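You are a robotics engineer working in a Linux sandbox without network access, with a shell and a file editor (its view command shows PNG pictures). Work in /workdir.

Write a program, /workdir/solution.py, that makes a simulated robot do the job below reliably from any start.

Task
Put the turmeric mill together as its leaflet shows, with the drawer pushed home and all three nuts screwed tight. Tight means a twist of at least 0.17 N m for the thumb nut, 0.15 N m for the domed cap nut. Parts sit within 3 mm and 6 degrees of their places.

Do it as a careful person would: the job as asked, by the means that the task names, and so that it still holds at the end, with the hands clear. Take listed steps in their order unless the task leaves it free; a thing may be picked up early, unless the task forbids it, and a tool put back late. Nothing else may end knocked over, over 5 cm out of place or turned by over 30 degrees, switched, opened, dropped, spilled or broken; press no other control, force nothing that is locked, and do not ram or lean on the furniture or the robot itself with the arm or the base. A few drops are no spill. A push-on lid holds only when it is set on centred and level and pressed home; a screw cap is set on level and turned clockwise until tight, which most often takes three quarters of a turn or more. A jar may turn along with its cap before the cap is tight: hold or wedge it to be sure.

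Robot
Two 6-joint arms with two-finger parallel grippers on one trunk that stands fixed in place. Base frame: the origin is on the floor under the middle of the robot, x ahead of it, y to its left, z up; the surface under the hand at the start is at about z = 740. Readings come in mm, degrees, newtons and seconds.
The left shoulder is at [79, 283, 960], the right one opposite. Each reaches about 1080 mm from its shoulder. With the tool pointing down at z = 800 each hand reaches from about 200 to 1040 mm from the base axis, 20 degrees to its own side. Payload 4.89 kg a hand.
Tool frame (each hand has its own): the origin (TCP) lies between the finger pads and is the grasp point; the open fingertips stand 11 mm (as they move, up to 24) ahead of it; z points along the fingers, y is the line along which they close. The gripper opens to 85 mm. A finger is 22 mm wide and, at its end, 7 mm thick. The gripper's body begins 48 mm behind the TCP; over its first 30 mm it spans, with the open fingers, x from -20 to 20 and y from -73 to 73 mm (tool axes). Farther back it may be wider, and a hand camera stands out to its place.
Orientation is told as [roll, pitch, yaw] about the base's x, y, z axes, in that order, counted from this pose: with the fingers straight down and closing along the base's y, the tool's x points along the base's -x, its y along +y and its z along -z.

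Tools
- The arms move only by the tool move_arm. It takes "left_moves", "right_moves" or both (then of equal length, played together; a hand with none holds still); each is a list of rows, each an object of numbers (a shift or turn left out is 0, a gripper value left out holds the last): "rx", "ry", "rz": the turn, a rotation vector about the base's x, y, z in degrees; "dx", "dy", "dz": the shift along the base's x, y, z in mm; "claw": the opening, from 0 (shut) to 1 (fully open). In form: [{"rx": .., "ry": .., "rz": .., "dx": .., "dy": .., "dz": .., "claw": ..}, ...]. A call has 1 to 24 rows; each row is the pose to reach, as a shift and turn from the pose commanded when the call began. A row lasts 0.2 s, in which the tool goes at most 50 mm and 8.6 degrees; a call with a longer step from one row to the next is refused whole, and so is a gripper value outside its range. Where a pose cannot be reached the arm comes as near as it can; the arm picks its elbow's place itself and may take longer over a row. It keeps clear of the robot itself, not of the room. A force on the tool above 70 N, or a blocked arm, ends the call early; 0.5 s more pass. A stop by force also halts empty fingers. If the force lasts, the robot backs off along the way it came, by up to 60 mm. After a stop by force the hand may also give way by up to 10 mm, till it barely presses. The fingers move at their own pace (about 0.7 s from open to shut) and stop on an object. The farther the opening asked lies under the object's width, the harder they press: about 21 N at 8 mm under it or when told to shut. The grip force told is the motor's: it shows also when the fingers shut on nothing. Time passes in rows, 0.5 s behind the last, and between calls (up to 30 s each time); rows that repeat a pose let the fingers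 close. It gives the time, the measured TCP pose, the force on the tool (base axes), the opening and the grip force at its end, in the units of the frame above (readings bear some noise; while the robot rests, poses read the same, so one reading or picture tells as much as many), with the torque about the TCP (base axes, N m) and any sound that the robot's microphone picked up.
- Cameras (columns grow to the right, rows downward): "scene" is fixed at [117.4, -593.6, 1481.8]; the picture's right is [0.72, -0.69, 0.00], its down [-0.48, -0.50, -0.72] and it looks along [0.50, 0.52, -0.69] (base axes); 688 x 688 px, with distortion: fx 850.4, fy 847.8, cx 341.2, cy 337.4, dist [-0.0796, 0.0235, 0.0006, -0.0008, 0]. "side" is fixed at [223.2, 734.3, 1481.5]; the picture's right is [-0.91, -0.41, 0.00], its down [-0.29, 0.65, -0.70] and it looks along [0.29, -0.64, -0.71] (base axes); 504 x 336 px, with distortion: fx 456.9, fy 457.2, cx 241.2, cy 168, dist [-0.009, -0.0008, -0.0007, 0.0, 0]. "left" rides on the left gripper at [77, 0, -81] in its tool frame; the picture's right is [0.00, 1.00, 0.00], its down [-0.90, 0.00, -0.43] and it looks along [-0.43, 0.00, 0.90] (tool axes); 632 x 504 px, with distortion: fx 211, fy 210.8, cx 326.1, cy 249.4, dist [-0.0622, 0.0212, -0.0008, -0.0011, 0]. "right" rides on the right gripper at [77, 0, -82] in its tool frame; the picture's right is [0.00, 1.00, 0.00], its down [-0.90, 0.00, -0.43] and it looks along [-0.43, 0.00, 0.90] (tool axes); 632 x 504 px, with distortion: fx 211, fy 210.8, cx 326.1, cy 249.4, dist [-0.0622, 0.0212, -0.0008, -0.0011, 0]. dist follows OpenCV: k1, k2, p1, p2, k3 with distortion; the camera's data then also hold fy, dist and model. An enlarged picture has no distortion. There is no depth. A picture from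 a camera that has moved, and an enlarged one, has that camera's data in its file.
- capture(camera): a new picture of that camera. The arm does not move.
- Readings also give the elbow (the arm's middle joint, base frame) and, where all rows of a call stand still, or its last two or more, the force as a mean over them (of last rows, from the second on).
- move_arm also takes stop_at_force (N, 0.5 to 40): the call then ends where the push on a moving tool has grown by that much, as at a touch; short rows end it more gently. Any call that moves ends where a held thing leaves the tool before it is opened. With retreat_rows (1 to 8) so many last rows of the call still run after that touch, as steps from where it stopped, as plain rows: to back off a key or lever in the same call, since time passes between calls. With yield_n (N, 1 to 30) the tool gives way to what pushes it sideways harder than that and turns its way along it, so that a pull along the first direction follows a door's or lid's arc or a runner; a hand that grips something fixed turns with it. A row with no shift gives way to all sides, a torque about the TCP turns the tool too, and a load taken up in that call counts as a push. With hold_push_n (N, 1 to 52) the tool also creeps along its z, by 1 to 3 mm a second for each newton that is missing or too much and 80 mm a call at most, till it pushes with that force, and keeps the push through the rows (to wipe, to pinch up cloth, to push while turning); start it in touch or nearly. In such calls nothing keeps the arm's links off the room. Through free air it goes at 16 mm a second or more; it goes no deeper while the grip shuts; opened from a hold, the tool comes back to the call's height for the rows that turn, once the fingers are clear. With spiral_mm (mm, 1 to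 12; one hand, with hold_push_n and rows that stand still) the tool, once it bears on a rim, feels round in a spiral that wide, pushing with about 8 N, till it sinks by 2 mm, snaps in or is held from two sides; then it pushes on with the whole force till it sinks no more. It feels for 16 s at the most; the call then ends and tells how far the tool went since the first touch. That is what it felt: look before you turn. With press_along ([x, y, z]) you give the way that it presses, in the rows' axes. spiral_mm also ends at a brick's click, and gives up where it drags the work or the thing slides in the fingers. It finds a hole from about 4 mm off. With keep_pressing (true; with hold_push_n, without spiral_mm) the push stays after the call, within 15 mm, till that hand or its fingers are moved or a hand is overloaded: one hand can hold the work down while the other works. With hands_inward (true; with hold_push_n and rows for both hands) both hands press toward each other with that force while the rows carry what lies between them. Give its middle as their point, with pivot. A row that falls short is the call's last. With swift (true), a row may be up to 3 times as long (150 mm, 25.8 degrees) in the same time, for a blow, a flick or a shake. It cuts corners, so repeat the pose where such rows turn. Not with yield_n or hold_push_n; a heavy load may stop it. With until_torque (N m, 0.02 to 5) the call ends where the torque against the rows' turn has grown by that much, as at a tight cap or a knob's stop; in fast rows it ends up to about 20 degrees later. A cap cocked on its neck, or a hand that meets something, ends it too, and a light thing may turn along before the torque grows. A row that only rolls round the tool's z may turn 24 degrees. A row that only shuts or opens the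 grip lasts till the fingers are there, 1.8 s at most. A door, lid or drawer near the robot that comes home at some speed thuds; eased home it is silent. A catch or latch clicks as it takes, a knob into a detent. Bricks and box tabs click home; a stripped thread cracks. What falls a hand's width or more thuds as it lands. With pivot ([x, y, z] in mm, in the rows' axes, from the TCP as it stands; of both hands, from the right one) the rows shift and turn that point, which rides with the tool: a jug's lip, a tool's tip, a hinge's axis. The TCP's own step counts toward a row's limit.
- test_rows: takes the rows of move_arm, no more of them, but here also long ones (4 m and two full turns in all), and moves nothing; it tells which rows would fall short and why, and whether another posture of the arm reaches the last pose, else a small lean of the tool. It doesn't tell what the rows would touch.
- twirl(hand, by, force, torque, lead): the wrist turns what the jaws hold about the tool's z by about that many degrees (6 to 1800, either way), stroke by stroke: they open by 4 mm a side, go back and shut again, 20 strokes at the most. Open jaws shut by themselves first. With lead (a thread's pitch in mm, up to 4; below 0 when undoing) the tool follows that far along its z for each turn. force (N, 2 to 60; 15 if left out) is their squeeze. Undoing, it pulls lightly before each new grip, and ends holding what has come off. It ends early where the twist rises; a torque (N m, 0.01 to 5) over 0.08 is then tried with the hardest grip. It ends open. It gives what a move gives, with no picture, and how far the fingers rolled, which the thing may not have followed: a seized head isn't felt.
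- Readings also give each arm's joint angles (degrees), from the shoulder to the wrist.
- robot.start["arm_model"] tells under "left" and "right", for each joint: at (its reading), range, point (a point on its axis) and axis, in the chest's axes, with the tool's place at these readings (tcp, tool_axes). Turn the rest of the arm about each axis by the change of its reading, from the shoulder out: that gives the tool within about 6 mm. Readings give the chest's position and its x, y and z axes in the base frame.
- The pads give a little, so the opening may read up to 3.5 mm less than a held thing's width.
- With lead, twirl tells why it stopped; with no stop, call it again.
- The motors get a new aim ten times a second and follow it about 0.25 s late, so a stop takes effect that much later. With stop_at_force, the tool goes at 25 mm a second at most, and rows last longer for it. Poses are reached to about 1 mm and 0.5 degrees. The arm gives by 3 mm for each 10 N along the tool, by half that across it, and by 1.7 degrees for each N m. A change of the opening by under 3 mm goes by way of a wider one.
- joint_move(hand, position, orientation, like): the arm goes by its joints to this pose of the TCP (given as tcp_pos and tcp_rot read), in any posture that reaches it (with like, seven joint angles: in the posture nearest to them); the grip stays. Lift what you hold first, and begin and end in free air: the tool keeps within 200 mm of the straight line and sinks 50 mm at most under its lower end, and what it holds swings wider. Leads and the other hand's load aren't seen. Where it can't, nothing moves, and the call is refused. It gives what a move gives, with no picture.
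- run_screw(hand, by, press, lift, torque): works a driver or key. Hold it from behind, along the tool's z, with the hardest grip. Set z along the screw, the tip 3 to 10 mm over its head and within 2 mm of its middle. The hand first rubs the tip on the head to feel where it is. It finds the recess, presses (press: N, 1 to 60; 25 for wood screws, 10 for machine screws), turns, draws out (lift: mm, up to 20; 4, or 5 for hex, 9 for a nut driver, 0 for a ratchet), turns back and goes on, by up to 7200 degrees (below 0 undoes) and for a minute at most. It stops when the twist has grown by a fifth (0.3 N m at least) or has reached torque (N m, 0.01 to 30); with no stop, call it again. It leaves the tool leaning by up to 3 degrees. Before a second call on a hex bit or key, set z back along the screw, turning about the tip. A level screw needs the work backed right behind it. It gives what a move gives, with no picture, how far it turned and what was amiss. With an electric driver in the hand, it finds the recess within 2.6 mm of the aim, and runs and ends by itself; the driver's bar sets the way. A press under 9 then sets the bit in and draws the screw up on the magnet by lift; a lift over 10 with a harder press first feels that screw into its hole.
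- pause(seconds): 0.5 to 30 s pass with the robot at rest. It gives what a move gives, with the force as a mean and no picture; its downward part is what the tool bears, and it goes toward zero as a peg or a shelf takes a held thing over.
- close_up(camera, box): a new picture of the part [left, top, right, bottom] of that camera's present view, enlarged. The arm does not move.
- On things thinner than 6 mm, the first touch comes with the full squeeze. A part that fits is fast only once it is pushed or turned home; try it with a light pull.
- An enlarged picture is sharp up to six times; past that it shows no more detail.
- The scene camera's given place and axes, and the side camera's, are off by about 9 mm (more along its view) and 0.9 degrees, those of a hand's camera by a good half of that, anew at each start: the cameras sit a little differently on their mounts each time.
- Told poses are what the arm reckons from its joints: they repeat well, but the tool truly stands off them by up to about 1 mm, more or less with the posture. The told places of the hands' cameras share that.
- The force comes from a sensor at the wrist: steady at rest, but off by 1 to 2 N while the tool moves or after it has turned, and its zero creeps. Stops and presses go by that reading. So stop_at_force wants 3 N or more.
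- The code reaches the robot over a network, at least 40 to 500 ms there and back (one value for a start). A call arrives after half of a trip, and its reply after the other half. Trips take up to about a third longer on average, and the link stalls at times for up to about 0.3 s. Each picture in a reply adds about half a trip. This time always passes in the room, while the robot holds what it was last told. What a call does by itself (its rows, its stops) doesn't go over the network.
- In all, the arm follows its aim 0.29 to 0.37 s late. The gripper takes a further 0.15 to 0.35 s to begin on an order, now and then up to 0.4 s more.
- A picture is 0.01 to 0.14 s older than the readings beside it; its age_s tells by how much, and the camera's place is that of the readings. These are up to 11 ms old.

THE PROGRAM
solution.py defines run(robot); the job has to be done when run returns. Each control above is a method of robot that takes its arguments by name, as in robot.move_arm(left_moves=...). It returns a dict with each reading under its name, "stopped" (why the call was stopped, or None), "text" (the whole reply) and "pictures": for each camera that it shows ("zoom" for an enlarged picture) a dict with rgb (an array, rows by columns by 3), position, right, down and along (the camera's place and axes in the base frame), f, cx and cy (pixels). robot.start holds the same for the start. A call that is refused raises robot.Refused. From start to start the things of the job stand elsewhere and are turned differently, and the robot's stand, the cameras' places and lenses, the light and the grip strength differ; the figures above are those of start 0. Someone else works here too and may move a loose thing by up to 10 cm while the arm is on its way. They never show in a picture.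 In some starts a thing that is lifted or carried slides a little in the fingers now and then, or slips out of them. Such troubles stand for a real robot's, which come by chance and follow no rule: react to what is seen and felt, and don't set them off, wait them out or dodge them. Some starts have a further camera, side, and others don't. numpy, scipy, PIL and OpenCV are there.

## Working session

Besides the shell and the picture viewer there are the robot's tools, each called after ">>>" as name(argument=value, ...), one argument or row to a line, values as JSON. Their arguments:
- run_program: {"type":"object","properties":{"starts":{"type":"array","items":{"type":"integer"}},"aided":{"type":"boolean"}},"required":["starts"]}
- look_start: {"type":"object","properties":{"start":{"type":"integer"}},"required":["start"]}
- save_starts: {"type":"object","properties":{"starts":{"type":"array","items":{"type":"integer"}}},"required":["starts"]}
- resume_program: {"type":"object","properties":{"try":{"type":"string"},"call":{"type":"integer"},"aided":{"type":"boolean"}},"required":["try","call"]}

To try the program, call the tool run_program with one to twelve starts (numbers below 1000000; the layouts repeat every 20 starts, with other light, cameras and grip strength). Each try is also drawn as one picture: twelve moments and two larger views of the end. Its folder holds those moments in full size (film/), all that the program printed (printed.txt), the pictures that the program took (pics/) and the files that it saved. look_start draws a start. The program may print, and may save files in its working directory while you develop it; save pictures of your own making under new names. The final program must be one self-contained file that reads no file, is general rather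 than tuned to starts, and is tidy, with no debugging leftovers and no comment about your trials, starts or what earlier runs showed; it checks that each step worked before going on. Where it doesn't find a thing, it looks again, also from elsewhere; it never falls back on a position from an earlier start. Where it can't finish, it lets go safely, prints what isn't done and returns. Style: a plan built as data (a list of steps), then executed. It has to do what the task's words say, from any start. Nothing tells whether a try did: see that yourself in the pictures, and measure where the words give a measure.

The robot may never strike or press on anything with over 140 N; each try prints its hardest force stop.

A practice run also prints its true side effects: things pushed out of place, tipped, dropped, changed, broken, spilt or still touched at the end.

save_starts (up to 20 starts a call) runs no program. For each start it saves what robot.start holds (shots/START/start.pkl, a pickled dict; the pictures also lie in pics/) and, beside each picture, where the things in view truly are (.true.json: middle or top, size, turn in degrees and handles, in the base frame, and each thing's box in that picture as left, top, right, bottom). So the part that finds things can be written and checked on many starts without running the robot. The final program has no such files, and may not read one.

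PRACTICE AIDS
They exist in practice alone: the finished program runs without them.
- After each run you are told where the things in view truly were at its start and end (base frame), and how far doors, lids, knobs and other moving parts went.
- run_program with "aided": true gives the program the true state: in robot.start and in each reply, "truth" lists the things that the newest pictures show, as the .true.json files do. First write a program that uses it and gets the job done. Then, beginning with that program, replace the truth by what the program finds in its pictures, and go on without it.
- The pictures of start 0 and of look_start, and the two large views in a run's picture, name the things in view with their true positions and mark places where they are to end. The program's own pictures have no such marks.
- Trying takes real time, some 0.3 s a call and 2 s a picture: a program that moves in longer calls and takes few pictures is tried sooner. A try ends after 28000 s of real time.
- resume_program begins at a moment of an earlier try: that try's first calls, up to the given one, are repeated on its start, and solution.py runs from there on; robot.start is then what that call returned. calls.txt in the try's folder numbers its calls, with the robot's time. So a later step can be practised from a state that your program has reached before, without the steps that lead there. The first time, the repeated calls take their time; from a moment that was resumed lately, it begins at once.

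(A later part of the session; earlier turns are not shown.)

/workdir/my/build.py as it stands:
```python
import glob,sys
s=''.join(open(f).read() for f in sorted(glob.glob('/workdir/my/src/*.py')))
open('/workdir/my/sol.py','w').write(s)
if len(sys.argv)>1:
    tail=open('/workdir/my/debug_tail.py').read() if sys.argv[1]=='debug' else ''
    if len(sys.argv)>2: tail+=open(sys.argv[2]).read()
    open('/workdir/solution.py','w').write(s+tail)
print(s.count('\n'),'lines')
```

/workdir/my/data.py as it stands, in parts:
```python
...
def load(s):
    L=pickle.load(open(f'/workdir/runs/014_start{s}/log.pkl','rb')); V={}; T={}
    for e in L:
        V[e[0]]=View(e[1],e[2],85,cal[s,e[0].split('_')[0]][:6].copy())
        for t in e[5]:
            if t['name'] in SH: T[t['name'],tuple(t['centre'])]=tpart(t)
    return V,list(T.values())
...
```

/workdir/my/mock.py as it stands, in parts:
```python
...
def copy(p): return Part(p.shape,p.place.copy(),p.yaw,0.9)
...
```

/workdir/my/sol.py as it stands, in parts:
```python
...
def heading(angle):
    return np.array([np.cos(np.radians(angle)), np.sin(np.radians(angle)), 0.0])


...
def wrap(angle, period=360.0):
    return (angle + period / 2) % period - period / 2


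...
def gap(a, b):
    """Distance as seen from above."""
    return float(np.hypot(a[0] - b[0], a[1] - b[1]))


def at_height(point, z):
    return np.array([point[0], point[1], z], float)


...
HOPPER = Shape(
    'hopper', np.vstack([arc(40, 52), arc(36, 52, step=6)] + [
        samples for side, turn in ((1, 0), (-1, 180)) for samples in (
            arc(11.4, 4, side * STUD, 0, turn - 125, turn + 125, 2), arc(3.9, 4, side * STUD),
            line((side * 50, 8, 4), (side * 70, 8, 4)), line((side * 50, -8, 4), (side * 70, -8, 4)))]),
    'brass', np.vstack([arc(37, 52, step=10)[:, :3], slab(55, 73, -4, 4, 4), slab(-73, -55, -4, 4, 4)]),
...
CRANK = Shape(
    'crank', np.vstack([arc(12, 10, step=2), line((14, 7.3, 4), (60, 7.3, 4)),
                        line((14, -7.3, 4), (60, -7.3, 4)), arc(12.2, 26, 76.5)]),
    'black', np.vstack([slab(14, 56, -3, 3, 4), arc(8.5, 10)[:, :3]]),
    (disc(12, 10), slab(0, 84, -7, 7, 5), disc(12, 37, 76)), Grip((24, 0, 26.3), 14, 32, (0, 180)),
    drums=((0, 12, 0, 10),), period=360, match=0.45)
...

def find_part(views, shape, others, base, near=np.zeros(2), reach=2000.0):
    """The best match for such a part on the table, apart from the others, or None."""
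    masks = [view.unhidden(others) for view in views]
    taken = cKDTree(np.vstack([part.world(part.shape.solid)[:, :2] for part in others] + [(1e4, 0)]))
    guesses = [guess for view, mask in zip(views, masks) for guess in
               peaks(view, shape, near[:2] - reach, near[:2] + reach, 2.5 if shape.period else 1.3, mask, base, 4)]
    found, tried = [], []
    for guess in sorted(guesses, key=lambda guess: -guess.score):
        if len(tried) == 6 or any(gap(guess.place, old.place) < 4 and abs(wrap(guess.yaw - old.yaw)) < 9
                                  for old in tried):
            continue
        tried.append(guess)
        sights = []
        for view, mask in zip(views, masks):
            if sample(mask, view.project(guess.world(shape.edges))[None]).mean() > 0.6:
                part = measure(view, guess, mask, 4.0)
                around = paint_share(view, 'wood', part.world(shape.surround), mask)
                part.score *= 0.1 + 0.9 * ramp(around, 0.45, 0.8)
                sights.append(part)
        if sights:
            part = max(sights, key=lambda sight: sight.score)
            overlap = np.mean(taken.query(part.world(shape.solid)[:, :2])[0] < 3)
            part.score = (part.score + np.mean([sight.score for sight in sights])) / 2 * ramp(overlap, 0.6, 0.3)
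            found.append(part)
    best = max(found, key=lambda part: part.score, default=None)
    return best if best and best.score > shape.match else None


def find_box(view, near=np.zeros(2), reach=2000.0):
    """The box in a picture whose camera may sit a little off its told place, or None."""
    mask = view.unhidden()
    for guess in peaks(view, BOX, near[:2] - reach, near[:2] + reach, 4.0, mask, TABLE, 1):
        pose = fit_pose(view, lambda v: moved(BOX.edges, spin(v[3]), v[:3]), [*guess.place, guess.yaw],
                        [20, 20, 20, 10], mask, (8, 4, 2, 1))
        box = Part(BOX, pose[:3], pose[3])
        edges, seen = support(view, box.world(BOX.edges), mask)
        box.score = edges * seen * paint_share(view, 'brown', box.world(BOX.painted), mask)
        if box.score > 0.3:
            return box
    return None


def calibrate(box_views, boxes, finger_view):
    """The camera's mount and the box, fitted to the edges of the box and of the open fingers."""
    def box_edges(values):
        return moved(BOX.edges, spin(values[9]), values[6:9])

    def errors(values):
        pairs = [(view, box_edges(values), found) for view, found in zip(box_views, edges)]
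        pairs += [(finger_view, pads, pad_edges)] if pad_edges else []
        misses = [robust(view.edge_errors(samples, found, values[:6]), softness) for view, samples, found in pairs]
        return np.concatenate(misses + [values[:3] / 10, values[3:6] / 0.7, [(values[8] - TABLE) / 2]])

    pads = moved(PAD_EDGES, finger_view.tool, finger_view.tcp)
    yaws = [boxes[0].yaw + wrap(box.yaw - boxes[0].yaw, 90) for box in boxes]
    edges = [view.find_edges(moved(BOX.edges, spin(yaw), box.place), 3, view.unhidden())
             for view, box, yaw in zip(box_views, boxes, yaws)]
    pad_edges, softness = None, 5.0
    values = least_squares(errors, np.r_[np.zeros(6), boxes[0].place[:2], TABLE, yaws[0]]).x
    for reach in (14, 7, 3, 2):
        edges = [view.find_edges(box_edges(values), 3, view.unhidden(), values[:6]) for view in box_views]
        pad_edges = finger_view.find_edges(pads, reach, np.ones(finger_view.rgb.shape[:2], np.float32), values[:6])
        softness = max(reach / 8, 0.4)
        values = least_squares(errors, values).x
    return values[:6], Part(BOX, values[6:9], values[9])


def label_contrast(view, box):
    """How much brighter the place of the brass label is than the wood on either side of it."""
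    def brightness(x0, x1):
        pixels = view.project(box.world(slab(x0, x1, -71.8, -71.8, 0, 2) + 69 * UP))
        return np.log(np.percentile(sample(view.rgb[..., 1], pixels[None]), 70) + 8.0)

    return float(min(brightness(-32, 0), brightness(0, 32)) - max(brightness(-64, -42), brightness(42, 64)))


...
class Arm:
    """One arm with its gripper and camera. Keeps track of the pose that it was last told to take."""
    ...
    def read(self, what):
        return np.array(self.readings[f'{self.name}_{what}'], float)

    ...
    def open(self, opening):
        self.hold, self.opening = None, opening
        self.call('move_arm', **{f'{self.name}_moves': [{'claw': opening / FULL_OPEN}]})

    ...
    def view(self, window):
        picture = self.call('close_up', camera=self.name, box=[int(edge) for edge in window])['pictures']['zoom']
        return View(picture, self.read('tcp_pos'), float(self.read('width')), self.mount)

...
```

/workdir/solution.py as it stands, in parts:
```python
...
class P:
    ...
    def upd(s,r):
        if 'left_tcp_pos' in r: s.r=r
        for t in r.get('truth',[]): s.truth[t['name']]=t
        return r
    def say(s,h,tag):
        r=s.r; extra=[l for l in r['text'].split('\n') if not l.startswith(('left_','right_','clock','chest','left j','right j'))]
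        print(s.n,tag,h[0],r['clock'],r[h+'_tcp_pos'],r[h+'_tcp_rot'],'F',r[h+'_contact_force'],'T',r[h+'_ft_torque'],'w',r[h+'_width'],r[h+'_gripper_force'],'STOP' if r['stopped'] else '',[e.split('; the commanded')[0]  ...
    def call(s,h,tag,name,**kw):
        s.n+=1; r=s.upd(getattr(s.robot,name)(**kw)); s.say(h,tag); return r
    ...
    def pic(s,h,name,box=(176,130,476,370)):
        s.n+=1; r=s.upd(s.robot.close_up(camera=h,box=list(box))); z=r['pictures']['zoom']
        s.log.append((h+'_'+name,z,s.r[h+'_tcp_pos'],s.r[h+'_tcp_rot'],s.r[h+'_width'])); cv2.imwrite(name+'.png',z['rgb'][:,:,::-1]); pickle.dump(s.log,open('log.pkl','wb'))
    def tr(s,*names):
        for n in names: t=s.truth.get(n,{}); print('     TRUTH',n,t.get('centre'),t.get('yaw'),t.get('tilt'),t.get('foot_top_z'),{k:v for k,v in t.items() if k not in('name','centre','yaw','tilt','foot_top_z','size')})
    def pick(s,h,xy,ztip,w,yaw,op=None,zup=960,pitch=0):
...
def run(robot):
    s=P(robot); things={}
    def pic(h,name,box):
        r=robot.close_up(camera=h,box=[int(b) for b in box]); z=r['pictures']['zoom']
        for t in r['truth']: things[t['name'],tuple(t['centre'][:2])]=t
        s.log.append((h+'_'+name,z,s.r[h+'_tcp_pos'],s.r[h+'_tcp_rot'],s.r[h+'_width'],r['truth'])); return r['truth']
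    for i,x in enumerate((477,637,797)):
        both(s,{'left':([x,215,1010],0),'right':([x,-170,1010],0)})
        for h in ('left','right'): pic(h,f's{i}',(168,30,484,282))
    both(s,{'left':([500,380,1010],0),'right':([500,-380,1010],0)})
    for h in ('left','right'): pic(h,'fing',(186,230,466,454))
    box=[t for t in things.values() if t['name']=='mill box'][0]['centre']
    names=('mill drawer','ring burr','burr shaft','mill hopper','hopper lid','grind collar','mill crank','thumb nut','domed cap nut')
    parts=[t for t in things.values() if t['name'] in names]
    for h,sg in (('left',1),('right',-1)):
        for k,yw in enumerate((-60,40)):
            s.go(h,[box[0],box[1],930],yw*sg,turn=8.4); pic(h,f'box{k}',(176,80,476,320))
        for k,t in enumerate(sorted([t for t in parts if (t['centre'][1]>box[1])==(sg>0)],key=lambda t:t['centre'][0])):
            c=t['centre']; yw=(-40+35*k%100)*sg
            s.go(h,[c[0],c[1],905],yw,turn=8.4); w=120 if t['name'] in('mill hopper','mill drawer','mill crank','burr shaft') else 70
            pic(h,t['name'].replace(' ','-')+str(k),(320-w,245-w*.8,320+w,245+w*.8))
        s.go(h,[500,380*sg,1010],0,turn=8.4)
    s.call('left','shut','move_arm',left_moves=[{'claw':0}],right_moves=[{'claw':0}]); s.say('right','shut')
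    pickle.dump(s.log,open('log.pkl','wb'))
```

```bash
cd /workdir/my; ls ../runs/014_start1/pics | sed -n 9,14p; cat > debug_tail.py <<'EOF'


# ======================================================================= DEBUG (not in the final file)
import pickle as _pk, sys as _sys, time as _time, io as _io, base64 as _b64, traceback as _tb
_LOG = open('log.txt', 'w'); _D = dict(n=0, truth={}, views=[], stop=None, resume=None, clock=0, inner=0, step='')
_NAMES = {'box': 'mill box', 'drawer': 'mill drawer', 'hopper': 'mill hopper', 'lid': 'hopper lid', 'collar': 'grind collar', 'crank': 'mill crank', 'cap nut': 'domed cap nut'}
def _log(*a):
    print(*a, file=_LOG, flush=True)
def _r(v, k=1):
    return np.round(np.asarray(v, float), k).tolist()
def _where():
    f, out = _sys._getframe(2), []
    while f:
        if f.f_code.co_name not in ('call', 'attempt', '_attempt', 'run', '_run', '<module>', '<genexpr>', 'wrapped') and 'Pose' in f.f_globals:
            out.append(f.f_code.co_name)
        f = f.f_back
    return '<'.join(out[:4])
class _Proxy:
    def __init__(s, robot):
        s._r, s.start, s.Refused = robot, robot.start, robot.Refused
    def __getattr__(s, name):
        def wrapped(**kw):
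            where = _where()
            try:
                r = getattr(s._r, name)(**kw)
            except s.Refused as e:
                _log('REFUSED', name, where, e); raise
            _D['n'] += 1; _D['clock'] = r.get('clock', _D['clock'])
            if 'truth' in r:
                fresh = {}
                for t in r['truth']: fresh.setdefault(t['name'], []).append(t)
                _D['truth'].update(fresh); _D['fresh'] = fresh
            hands = [h for h in ('left', 'right') if h + '_moves' in kw or kw.get('hand') == h] or (['left', 'right'] if name == 'pause' else [])
            if name == 'close_up' or name == 'capture':
                _log(_D['n'], name, kw, where)
            for h in hands:
                rows = kw.get(h + '_moves', [])
                extra = [l[:110] for l in r['text'].split('\n') if not l.startswith(('left_', 'right_', 'clock', 'chest', 'left j', 'right j'))]
                _log(_D['n'], r['clock'], h[0], where, len(rows), {k: v for k, v in kw.items() if not k.endswith('moves')} or '', r[h + '_tcp_pos'], r[h + '_tcp_rot'], 'F', r[h + '_contact_force'], 'T', r[h + '_ft_torque'], 'w', r[h + '_width'], r[h + '_gripper_force'], 'STOP' if r['stopped'] else '', extra or '')
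            return r
        return wrapped
def _truth(part):
    ts = _D.get('fresh', {}).get(_NAMES.get(part.shape.name, part.shape.name))
    if not ts: return ''
    def foot(t):
        p = at_height(t['centre'], t['foot_top_z'][0]) - (38.5 * heading(t['yaw']) if part.shape is CRANK else 0)
        return p, t
    p, t = min(map(foot, ts), key=lambda o: gap(o[0], part.place))
    dy = wrap(part.yaw - t['yaw'] - 45 * (part.shape is HOPPER), part.shape.period) if part.shape.period else 0
    return f"ERR {_r(part.place - p)} yaw {dy:.1f} tilt {t['tilt']}"
def _wrap(name, show):
    inner = globals()[name]
    def wrapped(*a, **k):
        _D['inner'] += 1
        try: out = inner(*a, **k)
        finally: _D['inner'] -= 1
        if not _D['inner']: _log('   ', name, show(a, out))
        return out
    globals()[name] = wrapped
def _part(p):
    return 'None' if p is None else f'{p.shape.name} {_r(p.place)} yaw {p.yaw:.1f} score {p.score:.2f} {_truth(p)}'
def _keep(view, what):
    _D['views'].append((view.number, {k: v for k, v in vars(view).items() if k in ('focal', 'middle', 'tool', 'tcp', 'opening')}, view.mount.copy(), what))
_wrap('measure', lambda a, o: (_keep(a[0], (a[1].shape.name, a[1].place.copy(), a[1].yaw, _where())), f'{_part(o)} moved {_r(o.place - a[1].place)} {o.yaw - a[1].yaw:.1f}')[1])
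_wrap('find_part', lambda a, o: a[1].name + ' -> ' + _part(o))
_wrap('find_box', lambda a, o: _part(o))
_wrap('calibrate', lambda a, o: f'{_r(o[0], 2)} {_part(o[1])}')
_wrap('label_contrast', lambda a, o: f'{a[1].yaw:.0f} {o:.2f} {_truth(a[1])}')
_view = Arm.view
def _v(self, window):
    v = _view(self, window); v.number = _D['n']; _keep(v, (self.name, _D.get('fresh'))); return v
Arm.view = _v
def _constants():
    named = {k: v for k, v in globals().items() if isinstance(v, Shape)}
    for i, step in enumerate(PLAN):
        for j, a in enumerate(step[2:]):
            named[f'{step[0]}/{j}'] = a
            if hasattr(a, 'seat'): named[f'{step[0]}/{j}s'] = a.seat
    return named
def _dump(job):
    names = {id(v): k for k, v in _constants().items()}
    class P(_pk.Pickler):
        def persistent_id(s, o):
            if isinstance(o, _Proxy): return 'robot'
            if isinstance(o, View) or (isinstance(o, dict) and ('rgb' in o or 'pictures' in o)): return 'none'
            if isinstance(o, type) and o.__module__ == __name__: return 'class ' + o.__name__
            return names.get(id(o))
    b = _io.BytesIO(); P(b).dump(job); return b.getvalue()
def _load(data, robot):
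    named = _constants()
    class U(_pk.Unpickler):
        def persistent_load(s, k):
            return robot if k == 'robot' else None if k == 'none' else globals()[k[6:]] if k.startswith('class ') else named[k]
    return U(_io.BytesIO(data)).load()
_attempt0 = attempt
class _End(BaseException): pass
def _attempt(job, name, *a):
    if name == _D['stop']: raise _End()
    _log(f'### {name} @call {_D["n"]} clock {_D["clock"]} cpu {_time.process_time():.0f}')
    try: open(f'state_{_D["n"]}_{name.replace(" ", "_")}.pkl', 'wb').write(_dump(job))
    except Exception as e: _log('no state', repr(e))
    try: return _attempt0(job, name, *a)
    finally: _pk.dump(_D['views'], open('views.pkl', 'wb'))
attempt = _attempt
_print = print
def print(*a, **k):
    if 'file' not in k: _print('!!!', _D['n'], *a, file=_LOG, flush=True); a = (_D['n'],) + a
    _print(*a, **k)
_run, _Job = run, Job
def run(robot):
    global Job, PLAN
    robot = _Proxy(robot)
    if _D['resume']:
        _D['n'], name, data, lens = _D['resume']
        job = _load(_b64.b64decode(data), robot)
        readings = dict(robot.start)
        for arm in job.arms:
            arm.readings = {**readings} if arm is job.arms[0] else job.arms[0].readings
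            arm.lens = dict(lens[arm.name], rgb=np.zeros((504, 632, 3)))
        job.views = []
        k = [s[0] for s in PLAN].index(name)
        _keepc = _constants(); globals()['_constants'] = lambda: _keepc
        PLAN = PLAN[k:]
        Job = lambda robot: job
        if 'left_tcp_pos' not in readings: job.arms[0].call('pause', seconds=0.5)
    try: _run(robot)
    except _End: print('ended early')
    except Exception:
        _log(_tb.format_exc()); print(_tb.format_exc()[-500:])
    _log('END clock', _D['clock'], 'cpu', _time.process_time())
EOF
cat > mkresume.py <<'EOF'
"""python3 mkresume.py RUN 'step words' [extra.py] -> builds solution.py for resume_program; prints call number"""
import sys,glob,base64,json,os,re
run,words=sys.argv[1:3]
f=[f for f in glob.glob(f'/workdir/runs/{run}/state_*.pkl') if words.replace(' ','_') in f][0]
n,name=re.match(r'state_(\d+)_(.*)\.pkl',os.path.basename(f)).groups()
lens={h:dict(f=211,cx=326.1,cy=249.4) for h in('left','right')}
st=run.split('start')[1]
for h in lens:
    for d in sorted(glob.glob(f'/workdir/runs/*_start{st}')):
        if os.path.exists(f'{d}/pics/000_{h}.json'):
            j=json.load(open(f'{d}/pics/000_{h}.json')); lens[h]={k:j[k] for k in('f','cx','cy')}; break
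s=f"\n_D['resume']=({n},{name.replace('_',' ')!r},{base64.b64encode(open(f,'rb').read()).decode()!r},{lens})\n"
if len(sys.argv)>3: s+=open(sys.argv[3]).read()
open('/workdir/my/x_resume.py','w').write(s); os.system('python3 /workdir/my/build.py debug /workdir/my/x_resume.py'); print('try',run,'call',n)
EOF
echo "_D['stop']='screw the first thumb nut tight'" > x_stop.py; python3 build.py debug x_stop.py; cd ..; python3 -c "import solution"; rm -f log.txt
```

```text
002_zoom.json
002_zoom.png
003_zoom.json
003_zoom.png
005_zoom.json
005_zoom.png
1537 lines
```

>>> run_program(
  starts=[0,1,10,15],
  aided=true,
)

```text
start 0: the program ran to its end; ended at 269 s after 117 calls; force stops 0; side effects: none; picture: runs/015_start0/film.png
truly, at the start (base frame, mm): mill box middle [568.0, -17.0, 787.0], turned -97.0 degrees; mill drawer middle [603.0, 161.0, 761.0], turned -9.0 degrees; ring burr middle [437.0, 213.0, 755.0], turned 56.0 degrees; burr shaft middle [729.0, 121.0, 803.0], turned -95.0 degrees; mill hopper middle [541.0, -196.0, 766.0], turned -96.0 degrees; hopper lid middle [547.0, 312.0, 753.0], turned 160.0 degrees; grind collar middle [708.0, 204.0, 746.0], turned -127.0 degrees; mill crank middle [701.0, -150.0, 758.0], turned 114.0 degrees; thumb nut middle [357.0, -22.0, 748.0], turned 46.0 degrees; thumb nut middle [415.0, -140.0, 748.0], turned 44.0 degrees; domed cap nut middle [446.0, 17.0, 750.0], turned -54.0 degrees; compress cloth middle [773.0, 625.0, 749.0], its own corners [[662.0, 769.0, 741.0], [856.0, 767.0, 744.0], [868.0, 497.0, 741.0], [669.0, 489.0, 741.0]], 45% lying open; day turntable middle [590.0, -425.0, 767.0], turned -90.0 degrees; mill leaflet middle [874.0, -99.0, 873.0], turned -92.0 degrees
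truly, at the end (base frame, mm): mill box middle [568.0, -17.0, 787.0], turned -97.0 degrees; mill drawer middle [537.0, -14.0, 773.0], turned -97.0 degrees; ring burr middle [569.0, -18.0, 815.0], turned 49.0 degrees; burr shaft middle [626.0, 104.0, 803.0], turned -102.0 degrees; mill hopper middle [541.0, -196.0, 766.0], turned -96.0 degrees; hopper lid middle [547.0, 312.0, 753.0], turned 160.0 degrees; grind collar middle [708.0, 204.0, 746.0], turned -127.0 degrees; mill crank middle [701.0, -150.0, 758.0], turned 114.0 degrees; thumb nut middle [357.0, -22.0, 748.0], turned 46.0 degrees; thumb nut middle [415.0, -140.0, 748.0], turned 44.0 degrees; domed cap nut middle [468.0, 103.0, 750.0], turned -54.0 degrees; day turntable middle [590.0, -425.0, 767.0], turned -90.0 degrees; carousel foot middle [590.0, -640.0, 815.0], turned -90.0 degrees; bearing ring middle [725.0, -515.0, 746.0], turned -90.0 degrees; ginger shot bottle middle [615.0, -768.0, 782.0], turned -99.0 degrees
79 Could not stand the burr shaft in it: the burr shaft has slid in the fingers.
90 Could not stand the burr shaft in it: the burr shaft has slid in the fingers.
101 Could not stand the burr shaft in it: the burr shaft has slid in the fingers.
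112 Could not stand the burr shaft in it: the burr shaft has slid in the fingers.
117 Not done: stand the burr shaft in it; set the hopper on its studs; screw the first thumb nut tight; screw the second thumb nut tight; put the lid on; put the collar on; put the crank on; screw the cap nut tight; point the crank as the leaflet shows.

start 1: the program ran to its end; ended at 431 s after 221 calls; force stops 0; side effects: none; picture: runs/015_start1/film.png
truly, at the start (base frame, mm): mill box middle [606.0, -118.0, 787.0], turned -94.0 degrees; mill drawer middle [637.0, 83.0, 761.0], turned -76.0 degrees; ring burr middle [755.0, 79.0, 755.0], turned -18.0 degrees; burr shaft middle [777.0, -25.0, 803.0], turned -71.0 degrees; mill hopper middle [646.0, -312.0, 766.0], turned -92.0 degrees; hopper lid middle [389.0, 64.0, 753.0], turned -94.0 degrees; grind collar middle [422.0, -142.0, 746.0], turned -90.0 degrees; mill crank middle [753.0, -232.0, 758.0], turned -86.0 degrees; thumb nut middle [721.0, -8.0, 748.0], turned -147.0 degrees; thumb nut middle [722.0, -88.0, 748.0], turned -50.0 degrees; domed cap nut middle [486.0, -241.0, 750.0], turned -75.0 degrees; day turntable middle [640.0, -525.0, 767.0], turned -90.0 degrees; mill leaflet middle [924.0, -115.0, 873.0], turned -90.0 degrees; bearing ring middle [775.0, -615.0, 746.0], turned -90.0 degrees; column sleeve middle [772.0, -692.0, 764.0], turned -90.0 degrees; carousel foot middle [640.0, -740.0, 815.0], turned -90.0 degrees
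truly, at the end (base frame, mm): mill box middle [606.0, -118.0, 787.0], turned -94.0 degrees; mill drawer middle [575.0, -115.0, 773.0], turned -94.0 degrees; ring burr middle [607.0, -118.0, 815.0], turned 74.0 degrees; burr shaft middle [637.0, -129.0, 860.0], turned -78.0 degrees; mill hopper middle [551.0, 42.0, 766.0], turned 176.0 degrees; hopper lid middle [389.0, 64.0, 753.0], turned -94.0 degrees; grind collar middle [410.0, -218.0, 746.0], turned -90.0 degrees; mill crank middle [753.0, -232.0, 758.0], turned -86.0 degrees; thumb nut middle [721.0, -8.0, 748.0], turned -147.0 degrees; thumb nut middle [722.0, -88.0, 748.0], turned -50.0 degrees; domed cap nut middle [486.0, -241.0, 750.0], turned -75.0 degrees; day turntable middle [640.0, -525.0, 767.0], turned -90.0 degrees; carousel foot middle [640.0, -740.0, 815.0], turned -90.0 degrees
116 Could not set the ring burr in: the ring burr did not go in.
147 Could not stand the burr shaft in it: the burr shaft does not sit right.
162 Could not set the hopper on its studs: the box is not where it had been.
182 Could not set the hopper on its studs: the box is not where it had been.
199 Could not set the hopper on its studs: the box is not where it had been.
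216 Could not set the hopper on its studs: the box is not where it had been.
221 Not done: set the hopper on its studs; screw the first thumb nut tight; screw the second thumb nut tight; put the lid on; put the collar on; put the crank on; screw the cap nut tight; point the crank as the leaflet shows.

start 10: the program ran to its end; ended at 119 s after 70 calls; force stops 0; side effects: none; picture: runs/015_start10/film.png
truly, at the start (base frame, mm): mill box middle [459.0, -49.0, 787.0], turned 72.0 degrees; mill drawer middle [642.0, 54.0, 761.0], turned 113.0 degrees; ring burr middle [786.0, 136.0, 755.0], turned -92.0 degrees; burr shaft middle [751.0, 47.0, 803.0], turned -110.0 degrees; mill hopper middle [623.0, -314.0, 766.0], turned -82.0 degrees; hopper lid middle [508.0, 151.0, 753.0], turned 16.0 degrees; grind collar middle [653.0, -53.0, 746.0], turned 177.0 degrees; mill crank middle [746.0, -321.0, 758.0], turned -80.0 degrees; thumb nut middle [440.0, -268.0, 748.0], turned 99.0 degrees; thumb nut middle [535.0, -457.0, 748.0], turned 31.0 degrees; domed cap nut middle [488.0, -375.0, 750.0], turned -119.0 degrees; day turntable middle [690.0, -525.0, 767.0], turned -90.0 degrees
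truly, at the end (base frame, mm): mill box middle [459.0, -49.0, 787.0], turned 72.0 degrees; mill drawer middle [642.0, 54.0, 761.0], turned 113.0 degrees; ring burr middle [786.0, 136.0, 755.0], turned -92.0 degrees; burr shaft middle [751.0, 47.0, 803.0], turned -110.0 degrees; mill hopper middle [623.0, -314.0, 766.0], turned -82.0 degrees; hopper lid middle [508.0, 151.0, 753.0], turned 16.0 degrees; grind collar middle [653.0, -53.0, 746.0], turned 177.0 degrees; mill crank middle [746.0, -321.0, 758.0], turned -80.0 degrees; thumb nut middle [440.0, -268.0, 748.0], turned 99.0 degrees; thumb nut middle [535.0, -457.0, 748.0], turned 31.0 degrees; domed cap nut middle [488.0, -375.0, 750.0], turned -119.0 degrees; day turntable middle [690.0, -525.0, 767.0], turned -90.0 degrees
31 Could not find the front of the box: no face of the box shows a label.
43 Could not find the front of the box: no face of the box shows a label.
55 Could not find the front of the box: no face of the box shows a label.
67 Could not find the front of the box: no face of the box shows a label.
70 Not done: find the front of the box; find the parts; slide the drawer in; push the drawer home; set the ring burr in; stand the burr shaft in it; set the hopper on its studs; screw the first thumb nut tight; screw the second thumb nut tight; put the lid on; put the collar on; put the crank on; screw the cap nut tight; point the crank as the leaflet shows.

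start 15: the program ran to its end; ended at 233 s after 122 calls; force stops 0; side effects: none; picture: runs/015_start15/film.png
truly, at the start (base frame, mm): mill box middle [619.0, -29.0, 787.0], turned 178.0 degrees; mill drawer middle [681.0, 164.0, 761.0], turned -65.0 degrees; ring burr middle [587.0, 317.0, 755.0], turned -75.0 degrees; burr shaft middle [787.0, 126.0, 803.0], turned -65.0 degrees; mill hopper middle [658.0, -219.0, 766.0], turned -95.0 degrees; hopper lid middle [518.0, 187.0, 753.0], turned -36.0 degrees; grind collar middle [799.0, 14.0, 746.0], turned -94.0 degrees; mill crank middle [817.0, -83.0, 758.0], turned -78.0 degrees; thumb nut middle [739.0, -77.0, 748.0], turned 43.0 degrees; thumb nut middle [792.0, -247.0, 748.0], turned 145.0 degrees; domed cap nut middle [467.0, -95.0, 750.0], turned 51.0 degrees; day turntable middle [690.0, -425.0, 767.0], turned -90.0 degrees
truly, at the end (base frame, mm): mill box middle [619.0, -29.0, 787.0], turned 178.0 degrees; mill drawer middle [619.0, 2.0, 773.0], turned 178.0 degrees; ring burr middle [618.0, -29.0, 815.0], turned -80.0 degrees; burr shaft middle [490.0, -24.0, 803.0], turned -67.0 degrees; mill hopper middle [658.0, -219.0, 766.0], turned -95.0 degrees; hopper lid middle [518.0, 187.0, 753.0], turned -36.0 degrees; grind collar middle [799.0, 14.0, 746.0], turned -94.0 degrees; mill crank middle [817.0, -83.0, 758.0], turned -78.0 degrees; thumb nut middle [739.0, -77.0, 748.0], turned 43.0 degrees; thumb nut middle [792.0, -247.0, 748.0], turned 145.0 degrees; domed cap nut middle [467.0, -95.0, 750.0], turned 51.0 degrees; day turntable middle [690.0, -425.0, 767.0], turned -90.0 degrees; carousel foot middle [690.0, -640.0, 815.0], turned -90.0 degrees
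84 Could not stand the burr shaft in it: the burr shaft has slid in the fingers.
95 Could not stand the burr shaft in it: the burr shaft has slid in the fingers.
106 Could not stand the burr shaft in it: the burr shaft has slid in the fingers.
117 Could not stand the burr shaft in it: the burr shaft has slid in the fingers.
122 Not done: stand the burr shaft in it; set the hopper on its studs; screw the first thumb nut tight; screw the second thumb nut tight; put the lid on; put the collar on; put the crank on; screw the cap nut tight; point the crank as the leaflet shows.
```

```bash
cd /workdir/runs; cut -c1-260 015_start0/log.txt | sed -n 1,135p
```

```text
### find the box @call 0 clock 0 cpu 1
1 2.3 l move_both<survey<find_box 7  [477.1, 210.1, 1040.1] [0.0, 0.0, 0.1] F [0.2, 0.0, 0.3] T [0.0, 0.04, -0.01] w 85.3 0.0  
1 2.3 r move_both<survey<find_box 7  [476.9, -209.6, 1040.2] [0.0, -0.1, 0.0] F [-0.2, 0.2, -0.2] T [-0.03, -0.02, 0.0] w 85.3 0.0  
2 close_up {'camera': 'left', 'box': [168, 30, 484, 282]} view<_v<survey<find_box
3 close_up {'camera': 'right', 'box': [168, 30, 484, 282]} view<_v<survey<find_box
4 5.5 l move_both<survey<find_box 5  [636.8, 210.4, 1039.6] [0.0, 0.1, 0.0] F [-0.6, -0.1, -0.1] T [0.0, -0.09, 0.01] w 85.3 0.1  
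4 5.5 r move_both<survey<find_box 5  [637.2, -210.1, 1039.5] [-0.1, 0.0, 0.0] F [-0.8, -0.7, -0.7] T [0.12, -0.12, 0.01] w 85.3 0.1  
5 close_up {'camera': 'left', 'box': [168, 30, 484, 282]} view<_v<survey<find_box
6 close_up {'camera': 'right', 'box': [168, 30, 484, 282]} view<_v<survey<find_box
7 8.6 l move_both<survey<find_box 5  [797.4, 209.8, 1039.4] [0.0, 0.2, 0.0] F [0.2, -0.1, 0.3] T [0.0, 0.03, 0.0] w 85.3 0.1  
7 8.6 r move_both<survey<find_box 5  [797.1, -210.1, 1039.4] [-0.1, 0.1, 0.0] F [-0.2, -0.3, -0.8] T [0.07, -0.02, 0.01] w 85.3 0.1  
8 close_up {'camera': 'left', 'box': [168, 30, 484, 282]} view<_v<survey<find_box
9 close_up {'camera': 'right', 'box': [168, 30, 484, 282]} view<_v<survey<find_box
10 13.0 l move_both<survey<find_box 11  [449.3, 469.8, 1040.0] [-0.1, 0.0, 0.0] F [0.1, -0.1, 0.5] T [0.01, 0.01, -0.01] w 85.3 0.1  
10 13.0 r move_both<survey<find_box 11  [450.2, -469.2, 1040.3] [0.0, -0.1, 0.0] F [0.1, 0.1, -1.1] T [0.0, 0.01, 0.02] w 85.3 0.0  
    find_box box [565.9, -15.3, 744.3] yaw 90.4 score 0.41 ERR [-2.1, 1.7, 4.3] yaw 7.4 tilt 0
    find_box box [571.3, -15.2, 731.1] yaw 83.4 score 0.61 ERR [3.3, 1.8, -8.9] yaw 0.4 tilt 0
    find_box None
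    find_box box [572.1, -16.4, 731.0] yaw 83.7 score 0.68 ERR [4.1, 0.6, -9.0] yaw 0.7 tilt 0
    find_box None
    find_box None
### calibrate the cameras @call 10 clock 13.0 cpu 1
11 17.2 l move<travel<calibrate_cameras 13  [571.6, -16.4, 930.4] [0.2, -0.2, 39.7] F [-1.6, -0.7, 0.2] T [0.12, -0.27, 0.01] w 85.3 0.1  
12 close_up {'camera': 'left', 'box': [166, 72, 486, 327]} view<_v<calibrate_cameras
    find_box box [563.9, -18.3, 745.2] yaw 83.4 score 1.00 ERR [-4.1, -1.3, 5.2] yaw 0.4 tilt 0
13 21.7 l move<travel<calibrate_cameras 14  [564.0, -17.9, 930.1] [-0.1, -0.2, -60.0] F [1.2, 0.8, 0.3] T [-0.14, 0.24, 0.0] w 85.3 0.0  
14 close_up {'camera': 'left', 'box': [166, 72, 486, 327]} view<_v<calibrate_cameras
    find_box box [567.8, -13.0, 745.0] yaw 83.4 score 0.99 ERR [-0.2, 4.0, 5.0] yaw 0.4 tilt 0
15 25.9 l move<travel<park<calibrate_cameras 13  [450.2, 470.4, 1039.6] [-0.1, -0.2, 0.2] F [-0.1, -0.1, 0.1] T [0.03, -0.03, 0.0] w 85.3 0.1  
16 close_up {'camera': 'left', 'box': [186, 230, 466, 454]} view<_v<calibrate_cameras
    calibrate [-4.5, -1.32, 6.12, 0.18, -0.15, -0.04] box [568.1, -17.3, 738.7] yaw 83.4 score 0.00 ERR [0.1, -0.3, -1.3] yaw 0.4 tilt 0
17 30.1 r move<travel<calibrate_cameras 12  [567.8, -17.7, 929.0] [-0.2, 0.0, -40.0] F [0.2, -0.4, -1.4] T [0.05, -0.03, -0.01] w 85.3 0.0  
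18 close_up {'camera': 'right', 'box': [166, 72, 486, 327]} view<_v<calibrate_cameras
    find_box box [573.8, -19.0, 732.1] yaw 83.7 score 0.86 ERR [5.8, -2.0, -7.9] yaw 0.7 tilt 0
19 34.5 r move<travel<calibrate_cameras 14  [573.7, -18.9, 929.1] [0.0, 0.0, 60.0] F [-1.9, -1.6, 1.7] T [0.25, -0.18, 0.03] w 85.3 0.1  
20 close_up {'camera': 'right', 'box': [166, 72, 486, 327]} view<_v<calibrate_cameras
    find_box box [569.0, -13.6, 732.5] yaw 83.7 score 1.00 ERR [1.0, 3.4, -7.5] yaw 0.7 tilt 0
21 38.7 r move<travel<park<calibrate_cameras 12  [449.7, -469.9, 1040.0] [0.2, -0.2, 0.0] F [-0.4, 0.1, -0.8] T [0.01, -0.03, 0.01] w 85.3 0.1  
22 close_up {'camera': 'right', 'box': [186, 230, 466, 454]} view<_v<calibrate_cameras
    calibrate [4.33, -2.71, -7.03, -0.06, 0.06, 0.25] box [569.1, -18.1, 739.4] yaw 83.5 score 0.00 ERR [1.1, -1.1, -0.6] yaw 0.5 tilt 0
### find the front of the box @call 22 clock 38.7 cpu 2
23 42.8 r move<travel<find_front 12  [496.5, -9.8, 939.4] [-0.1, -0.2, -6.6] F [0.4, -0.7, -0.5] T [0.12, 0.05, 0.01] w 85.3 0.1  
24 close_up {'camera': 'right', 'box': [244, 190, 412, 325]} view<_v<look_at<find_front
    label_contrast 263 0.24 ERR [1.1, -1.1, -0.6] yaw 0.5 tilt 0
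### find the parts @call 24 clock 42.8 cpu 2
    find_part hopper -> hopper [542.3, -197.6, 739.4] yaw 128.9 score 0.94 ERR [1.3, -1.6, -0.6] yaw -0.1 tilt 0
    find_part drawer -> drawer [606.3, 160.9, 739.4] yaw 351.5 score 0.73 ERR [3.3, -0.1, -0.6] yaw 0.5 tilt 0
    find_part lid -> lid [547.4, 312.3, 739.4] yaw 0.0 score 0.98 ERR [0.4, 0.3, -0.6] yaw 0.0 tilt 0
    find_part crank -> crank [717.1, -187.1, 739.4] yaw 114.0 score 0.96 ERR [0.4, -1.9, -0.6] yaw -0.0 tilt 0
    find_part ring burr -> ring burr [437.5, 213.0, 739.4] yaw 0.0 score 0.87 ERR [0.5, -0.0, -0.6] yaw 0.0 tilt 0
    find_part collar -> collar [709.0, 203.3, 739.4] yaw -0.0 score 0.98 ERR [1.0, -0.7, -0.6] yaw 0.0 tilt 0
    find_part burr shaft -> burr shaft [729.1, 121.9, 739.4] yaw 0.0 score 0.74 ERR [0.1, 0.9, -0.6] yaw 0.0 tilt 0
    find_part cap nut -> cap nut [446.7, 16.6, 739.4] yaw 0.0 score 0.84 ERR [0.7, -0.4, -0.6] yaw 0.0 tilt 0
    find_part thumb nut -> thumb nut [415.8, -141.3, 739.4] yaw 0.0 score 1.00 ERR [0.8, -1.3, -0.6] yaw 0.0 tilt 0
    find_part thumb nut -> thumb nut [357.1, -22.9, 739.4] yaw 0.0 score 0.99 ERR [0.1, -0.9, -0.6] yaw 0.0 tilt 0
### slide the drawer in @call 24 clock 42.8 cpu 14
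25 58.0 r move<travel<pick<fetch 6  [446.5, 16.2, 843.0] [0.1, 0.2, -9.7] F [0.6, -0.4, -0.6] T [0.06, 0.09, 0.01] w 40.0 0.1  
26 close_up {'camera': 'right', 'box': [266, 188, 392, 289]} view<_v<look_at<pick
    measure cap nut [447.9, 16.9, 739.4] yaw 0.0 score 0.82 ERR [1.9, -0.1, -0.6] yaw 0.0 tilt 0 moved [1.3, 0.3, 0.0] 0.0
27 60.0 r move<pick<fetch<clear_way 2  [448.1, 16.1, 842.1] [0.1, 0.2, -10.2] F [0.0, -0.5, -0.5] T [0.06, -0.01, 0.02] w 40.0 0.1  
28 64.2 r move<pick<fetch<clear_way 16 {'stop_at_force': 5} [448.1, 17.0, 767.7] [0.0, 0.2, -10.2] F [0.2, 0.1, 0.8] T [-0.02, 0.03, 0.01] w 40.0 0.0  
29 65.9 r shut<pick<fetch<clear_way 1  [448.1, 17.0, 767.8] [0.1, 0.2, -10.2] F [0.3, 0.1, 0.2] T [-0.02, 0.03, -0.01] w 23.7 20.4  
30 68.5 r move<travel<set_down<clear_way 7  [469.8, 101.6, 792.8] [0.1, 0.2, -10.2] F [0.4, 0.1, -0.5] T [0.01, 0.06, 0.01] w 23.7 20.8  
31 72.6 r move<set_down<clear_way<insert_drawer 15 {'stop_at_force': 4} [470.3, 102.1, 767.8] [0.1, 0.2, -10.2] F [0.0, 0.3, 0.1] T [-0.04, 0.03, -0.04] w 23.7 20.6 STOP ['stopped in row 15 (right hand): the force on the tool changed by as much as was asked; t
32 74.4 r open<let_go<set_down<clear_way 1  [470.3, 102.1, 767.8] [0.1, 0.2, -10.2] F [-0.2, -0.1, 0.2] T [0.01, -0.01, -0.04] w 39.5 0.1  
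33 76.0 r move<set_down<clear_way<insert_drawer 3  [470.5, 102.1, 843.1] [-0.2, -0.2, -9.7] F [0.2, 0.3, -0.9] T [-0.05, 0.03, -0.03] w 39.5 0.0  
34 80.7 r move<travel<park<travel 18  [449.6, -470.0, 1039.9] [0.2, -0.2, 0.0] F [-0.7, 0.4, -0.2] T [-0.06, -0.08, -0.03] w 39.5 0.0  
35 85.4 l move<travel<pick<fetch 18  [601.0, 126.1, 849.6] [0.1, -0.2, 81.5] F [-1.6, -1.2, 0.1] T [0.25, -0.29, 0.01] w 85.3 0.0  
36 close_up {'camera': 'left', 'box': [228, 182, 425, 340]} view<_v<look_at<pick
    measure drawer [602.4, 161.4, 738.7] yaw 351.5 score 0.82 ERR [-0.6, 0.4, -1.3] yaw 0.5 tilt 0 moved [-3.9, 0.5, 0.0] -0.0
37 87.5 l move<pick<fetch<insert_drawer 2  [597.4, 126.7, 849.7] [0.1, -0.2, 81.5] F [-1.5, -1.1, -0.1] T [0.23, -0.27, -0.01] w 85.3 0.1  
38 91.5 l move<pick<fetch<insert_drawer 15 {'stop_at_force': 5} [597.5, 126.8, 774.9] [0.2, -0.2, 81.5] F [-0.3, 0.0, 0.2] T [-0.01, -0.04, 0.0] w 85.3 0.0  
39 93.7 l shut<pick<fetch<insert_drawer 1  [597.6, 126.7, 775.4] [-0.1, -0.1, 81.5] F [-0.2, -0.1, 2.6] T [0.02, -0.04, 0.01] w 72.0 20.4  
40 98.3 l move<travel<insert_drawer 17  [533.8, -14.3, 895.6] [0.1, 0.0, -6.3] F [1.8, 1.3, -0.2] T [-0.24, 0.34, 0.0] w 72.0 20.7  
41 close_up {'camera': 'left', 'box': [181, 195, 474, 428]} view<_v<look_at<sight
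    measure drawer [568.5, -18.2, 859.4] yaw 263.6 score 0.65 ERR [0.5, -0.2, -0.6] yaw -0.4 tilt 0 moved [0.0, 0.1, 0.0] 0.1
    measure box [568.6, -17.2, 738.7] yaw -96.6 score 0.20 ERR [0.6, -0.2, -1.3] yaw 0.4 tilt 0 moved [-0.5, 0.9, 0.0] -0.0
    find_box None
42 100.6 l move<travel<look_at_box<sight 3  [568.8, -18.0, 954.5] [0.1, 0.0, -6.3] F [1.8, 0.9, -0.4] T [-0.21, 0.35, -0.02] w 72.0 20.8  
43 close_up {'camera': 'left', 'box': [192, 97, 461, 312]} view<_v<look_at<look_at_box
    measure box [568.6, -17.2, 738.7] yaw -96.6 score 0.97 ERR [0.6, -0.2, -1.3] yaw 0.4 tilt 0 moved [-0.5, 0.9, 0.0] -0.1
44 104.0 l move<travel<insert_drawer 8  [398.6, 2.8, 845.0] [0.0, 0.0, -6.7] F [1.5, 1.5, 0.1] T [-0.29, 0.28, -0.01] w 72.0 20.7  
45 107.2 l move<insert_drawer 11 {'stop_at_force': 5} [398.9, 2.5, 791.8] [0.1, 0.0, -6.7] F [-0.4, -0.2, -0.5] T [0.03, -0.03, 0.01] w 72.0 20.4  
46 112.0 l move<insert_drawer 19 {'stop_at_force': 5} [472.4, -6.1, 791.8] [0.0, 0.0, -6.7] F [0.1, 0.7, -0.9] T [-0.12, 0.06, 0.0] w 72.0 20.9  
47 114.2 l move<insert_drawer 5 {'stop_at_force': 3} [472.5, -6.2, 787.4] [0.0, 0.0, -6.7] F [0.3, -0.4, 0.7] T [0.06, 0.03, 0.01] w 72.0 20.9 STOP ['stopped in row 5 (left hand): the force on the tool changed by as much as was asked; the commanded pose now li
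48 115.8 l open<let_go<insert_drawer 1  [472.5, -6.2, 787.4] [0.0, 0.0, -6.7] F [0.6, -0.4, 0.3] T [0.05, 0.08, 0.01] w 85.3 0.0  
49 117.5 l move<insert_drawer 3  [472.7, -6.2, 862.2] [0.0, -0.1, -6.7] F [0.1, -0.2, -0.5] T [0.06, 0.02, -0.01] w 85.3 0.1  
### push the drawer home @call 49 clock 117.5 cpu 15
50 119.5 l move<travel<push_drawer 5  [425.3, -0.4, 848.9] [0.0, -0.3, -6.7] F [0.5, -0.1, 0.2] T [0.03, 0.08, 0.01] w 0.0 17.0  
51 123.0 l move<push_drawer 13 {'stop_at_force': 5} [425.5, -0.6, 786.6] [0.0, -0.2, -6.7] F [-0.3, -0.1, -0.1] T [0.01, -0.06, 0.0] w 0.0 17.0  
52 127.5 l move<push_drawer 17 {'stop_at_force': 6} [469.7, -6.1, 786.4] [0.0, 0.0, -6.7] F [-0.8, 0.0, -0.3] T [-0.02, -0.04, -0.01] w 0.0 11.3 STOP ['stopped in row 17 (left hand): the force on the tool changed by as much as was asked; the commanded pose now
53 128.9 l move<push_drawer 2  [425.5, -1.1, 786.6] [0.0, -0.1, -6.7] F [0.4, -0.2, -0.2] T [0.01, 0.07, -0.02] w 0.0 17.4  
54 131.6 l move<travel<look_at_box<push_drawer 8  [568.4, -17.4, 953.6] [0.0, 0.0, -6.7] F [-0.2, 0.6, -0.3] T [-0.12, -0.04, -0.01] w 0.0 16.7  
55 close_up {'camera': 'left', 'box': [192, 97, 462, 312]} view<_v<look_at<look_at_box
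    measure box [568.5, -17.0, 738.7] yaw -96.6 score 0.90 ERR [0.5, -0.0, -1.3] yaw 0.4 tilt 0 moved [-0.0, 0.2, 0.0] -0.0
### set the ring burr in @call 55 clock 131.6 cpu 15
56 135.9 l move<travel<pick<fetch 10  [437.3, 213.2, 855.0] [-0.1, 0.1, -9.9] F [-0.1, 0.3, -0.1] T [-0.07, -0.02, -0.01] w 66.0 0.0  
57 close_up {'camera': 'left', 'box': [264, 178, 390, 279]} view<_v<look_at<pick
    measure ring burr [437.1, 213.1, 738.7] yaw 0.0 score 0.86 ERR [0.1, 0.1, -1.3] yaw 0.0 tilt 0 moved [-0.3, 0.2, 0.0] 0.0
58 137.9 l move<pick<fetch<fit 2  [437.4, 213.2, 855.1] [-0.1, 0.1, -9.9] F [0.0, -0.1, -0.3] T [-0.01, 0.01, 0.0] w 66.0 0.1  
59 142.1 l move<pick<fetch<fit 15 {'stop_at_force': 5} [437.2, 213.2, 780.1] [-0.1, 0.2, -9.9] F [-0.1, 0.5, 0.0] T [-0.06, -0.02, 0.0] w 66.0 0.2  
60 144.6 l shut<pick<fetch<fit 1  [437.2, 213.1, 780.2] [-0.1, 0.1, -9.9] F [-0.2, -0.2, 0.2] T [0.0, -0.03, 0.0] w 47.6 20.8  
61 148.2 l move<travel<insert<fit 13  [568.5, -17.1, 868.4] [0.1, 0.1, -16.6] F [0.5, 0.2, -1.9] T [-0.02, 0.06, -0.02] w 47.6 21.2  
62 close_up {'camera': 'left', 'box': [163, 119, 462, 357]} view<_v<look_at<sight
    measure ring burr [568.0, -17.0, 827.0] yaw -6.6 score 0.83 ERR [-0.0, 0.0, -1.0] yaw 0.0 tilt 0 moved [-0.5, 0.1, 0.0] 0.0
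    measure box [568.2, -17.1, 738.7] yaw -96.6 score 0.25 ERR [0.2, -0.1, -1.3] yaw 0.4 tilt 0 moved [-0.3, -0.1, 0.0] 0.0
    find_box box [568.2, -17.1, 738.7] yaw 83.4 score 0.56 ERR [0.2, -0.1, -1.3] yaw 0.4 tilt 0
63 151.0 l move<travel<look_at_box<sight 5  [568.4, -17.2, 953.1] [0.1, 0.1, -16.6] F [-0.1, 0.0, -2.1] T [0.02, -0.02, -0.01] w 47.6 21.0  
64 close_up {'camera': 'left', 'box': [190, 94, 465, 313]} view<_v<look_at<look_at_box
    measure box [568.5, -17.5, 738.7] yaw -96.6 score 0.27 ERR [0.5, -0.5, -1.3] yaw 0.4 tilt 0 moved [0.3, -0.3, 0.0] 0.0
    find_box box [568.6, -17.4, 738.2] yaw 83.4 score 0.73 ERR [0.6, -0.4, -1.8] yaw 0.4 tilt 0
65 153.3 l move<travel<look_at_box<sight 3  [568.4, -18.0, 1038.7] [0.1, 0.1, -16.6] F [-0.4, -0.1, -2.1] T [-0.01, -0.06, -0.02] w 47.6 20.8  
66 close_up {'camera': 'left', 'box': [180, 64, 475, 299]} view<_v<look_at<look_at_box
    measure box [568.6, -17.4, 738.7] yaw -96.6 score 0.50 ERR [0.6, -0.4, -1.3] yaw 0.4 tilt 0 moved [0.0, 0.0, 0.0] 0.0
67 156.4 l move<travel<insert<fit 7  [569.0, -17.9, 867.8] [-0.1, 0.0, -16.6] F [0.0, 0.7, -1.7] T [-0.11, -0.01, -0.02] w 47.6 21.1  
68 160.9 l move<insert<fit 16 {'stop_at_force': 5.0} [569.1, -17.5, 840.3] [-0.1, 0.0, -16.6] F [0.2, -0.1, 0.5] T [0.04, 0.04, -0.01] w 47.6 21.1 STOP ['stopped in row 16 (left hand): the force on the tool changed by as much as was asked; the commanded pose n
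69 162.8 l open<let_go<fit 1  [569.1, -17.5, 840.3] [-0.1, 0.0, -16.6] F [0.2, 0.0, 0.0] T [0.01, 0.03, 0.01] w 66.3 0.1  
70 164.4 l move<check<fit 3  [568.8, -17.8, 895.5] [-0.1, 0.0, -16.6] F [-0.4, -0.3, -0.3] T [0.05, -0.06, 0.0] w 66.0 0.0  
71 close_up {'camera': 'left', 'box': [261, 182, 394, 289]} view<_v<look_at<check
    measure ring burr [568.7, -17.7, 798.7] yaw -6.6 score 0.76 ERR [-0.3, 0.3, -1.3] yaw 0.0 tilt 0 moved [0.2, -0.3, 0.0] -0.0
### stand the burr shaft in it @call 71 clock 164.4 cpu 17
72 167.3 l move<travel<pick<fetch 2  [568.9, -17.9, 903.5] [-0.1, -0.1, -16.6] F [-0.2, -0.3, 0.0] T [0.07, 0.0, 0.0] w 66.3 0.1  
73 169.5 l move<travel<pick<fetch 6  [729.2, 122.6, 910.0] [0.0, -0.1, -19.9] F [-0.5, 0.2, 0.0] T [-0.03, -0.07, 0.0] w 40.0 0.0  
74 close_up {'camera': 'left', 'box': [259, 179, 393, 285]} view<_v<look_at<pick
    measure burr shaft [733.2, 120.3, 738.7] yaw -0.0 score 0.64 ERR [4.2, -0.7, -1.3] yaw 0.0 tilt 0 moved [4.1, -1.6, 0.0] -0.0
75 171.7 l move<pick<fetch<fit 2  [732.9, 120.1, 910.4] [0.1, -0.1, -19.9] F [-0.2, 0.2, 0.0] T [-0.03, -0.03, 0.01] w 40.3 0.1  
76 175.7 l move<pick<fetch<fit 15 {'stop_at_force': 5} [733.3, 120.2, 836.0] [0.0, -0.1, -19.9] F [0.0, -0.4, 0.7] T [0.07, 0.02, -0.01] w 40.0 0.1  
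77 177.2 l shut<pick<fetch<fit 1  [733.3, 120.2, 836.1] [0.1, -0.1, -19.9] F [-0.1, -0.5, 0.8] T [0.04, 0.0, 0.0] w 11.7 21.0  
78 180.7 l move<travel<insert<fit 12  [569.1, -17.7, 935.7] [0.0, 0.0, -26.4] F [0.2, -0.2, -1.2] T [0.02, 0.03, 0.0] w 11.7 20.5  
79 close_up {'camera': 'left', 'box': [140, 113, 498, 399]} view<_v<look_at<sight
    measure burr shaft [565.3, -15.8, 838.4] yaw -6.6 score 0.58 ERR [0.3, 0.2, -1.6] yaw 0.0 tilt 0 moved [-3.7, 1.9, 0.0] -0.0
!!! 79 Could not stand the burr shaft in it: the burr shaft has slid in the fingers.
80 184.4 l move<travel<set_down<recover 9  [630.4, 102.7, 860.7] [0.0, -0.1, -26.4] F [0.2, -0.2, -0.8] T [0.03, 0.04, 0.01] w 11.7 21.0  
81 188.3 l move<set_down<recover 14 {'stop_at_force': 4} [630.1, 102.6, 835.9] [0.1, -0.1, -26.4] F [-0.2, -0.2, 0.4] T [0.01, -0.03, -0.01] w 11.7 20.7 STOP ['stopped in row 14 (left hand): the force on the tool changed by as much as was asked; the commanded 
82 190.2 l open<let_go<set_down<recover 1  [630.1, 102.6, 835.9] [0.0, -0.1, -26.9] F [-0.2, 0.2, -0.4] T [-0.04, -0.02, -0.01] w 40.0 0.1  
```

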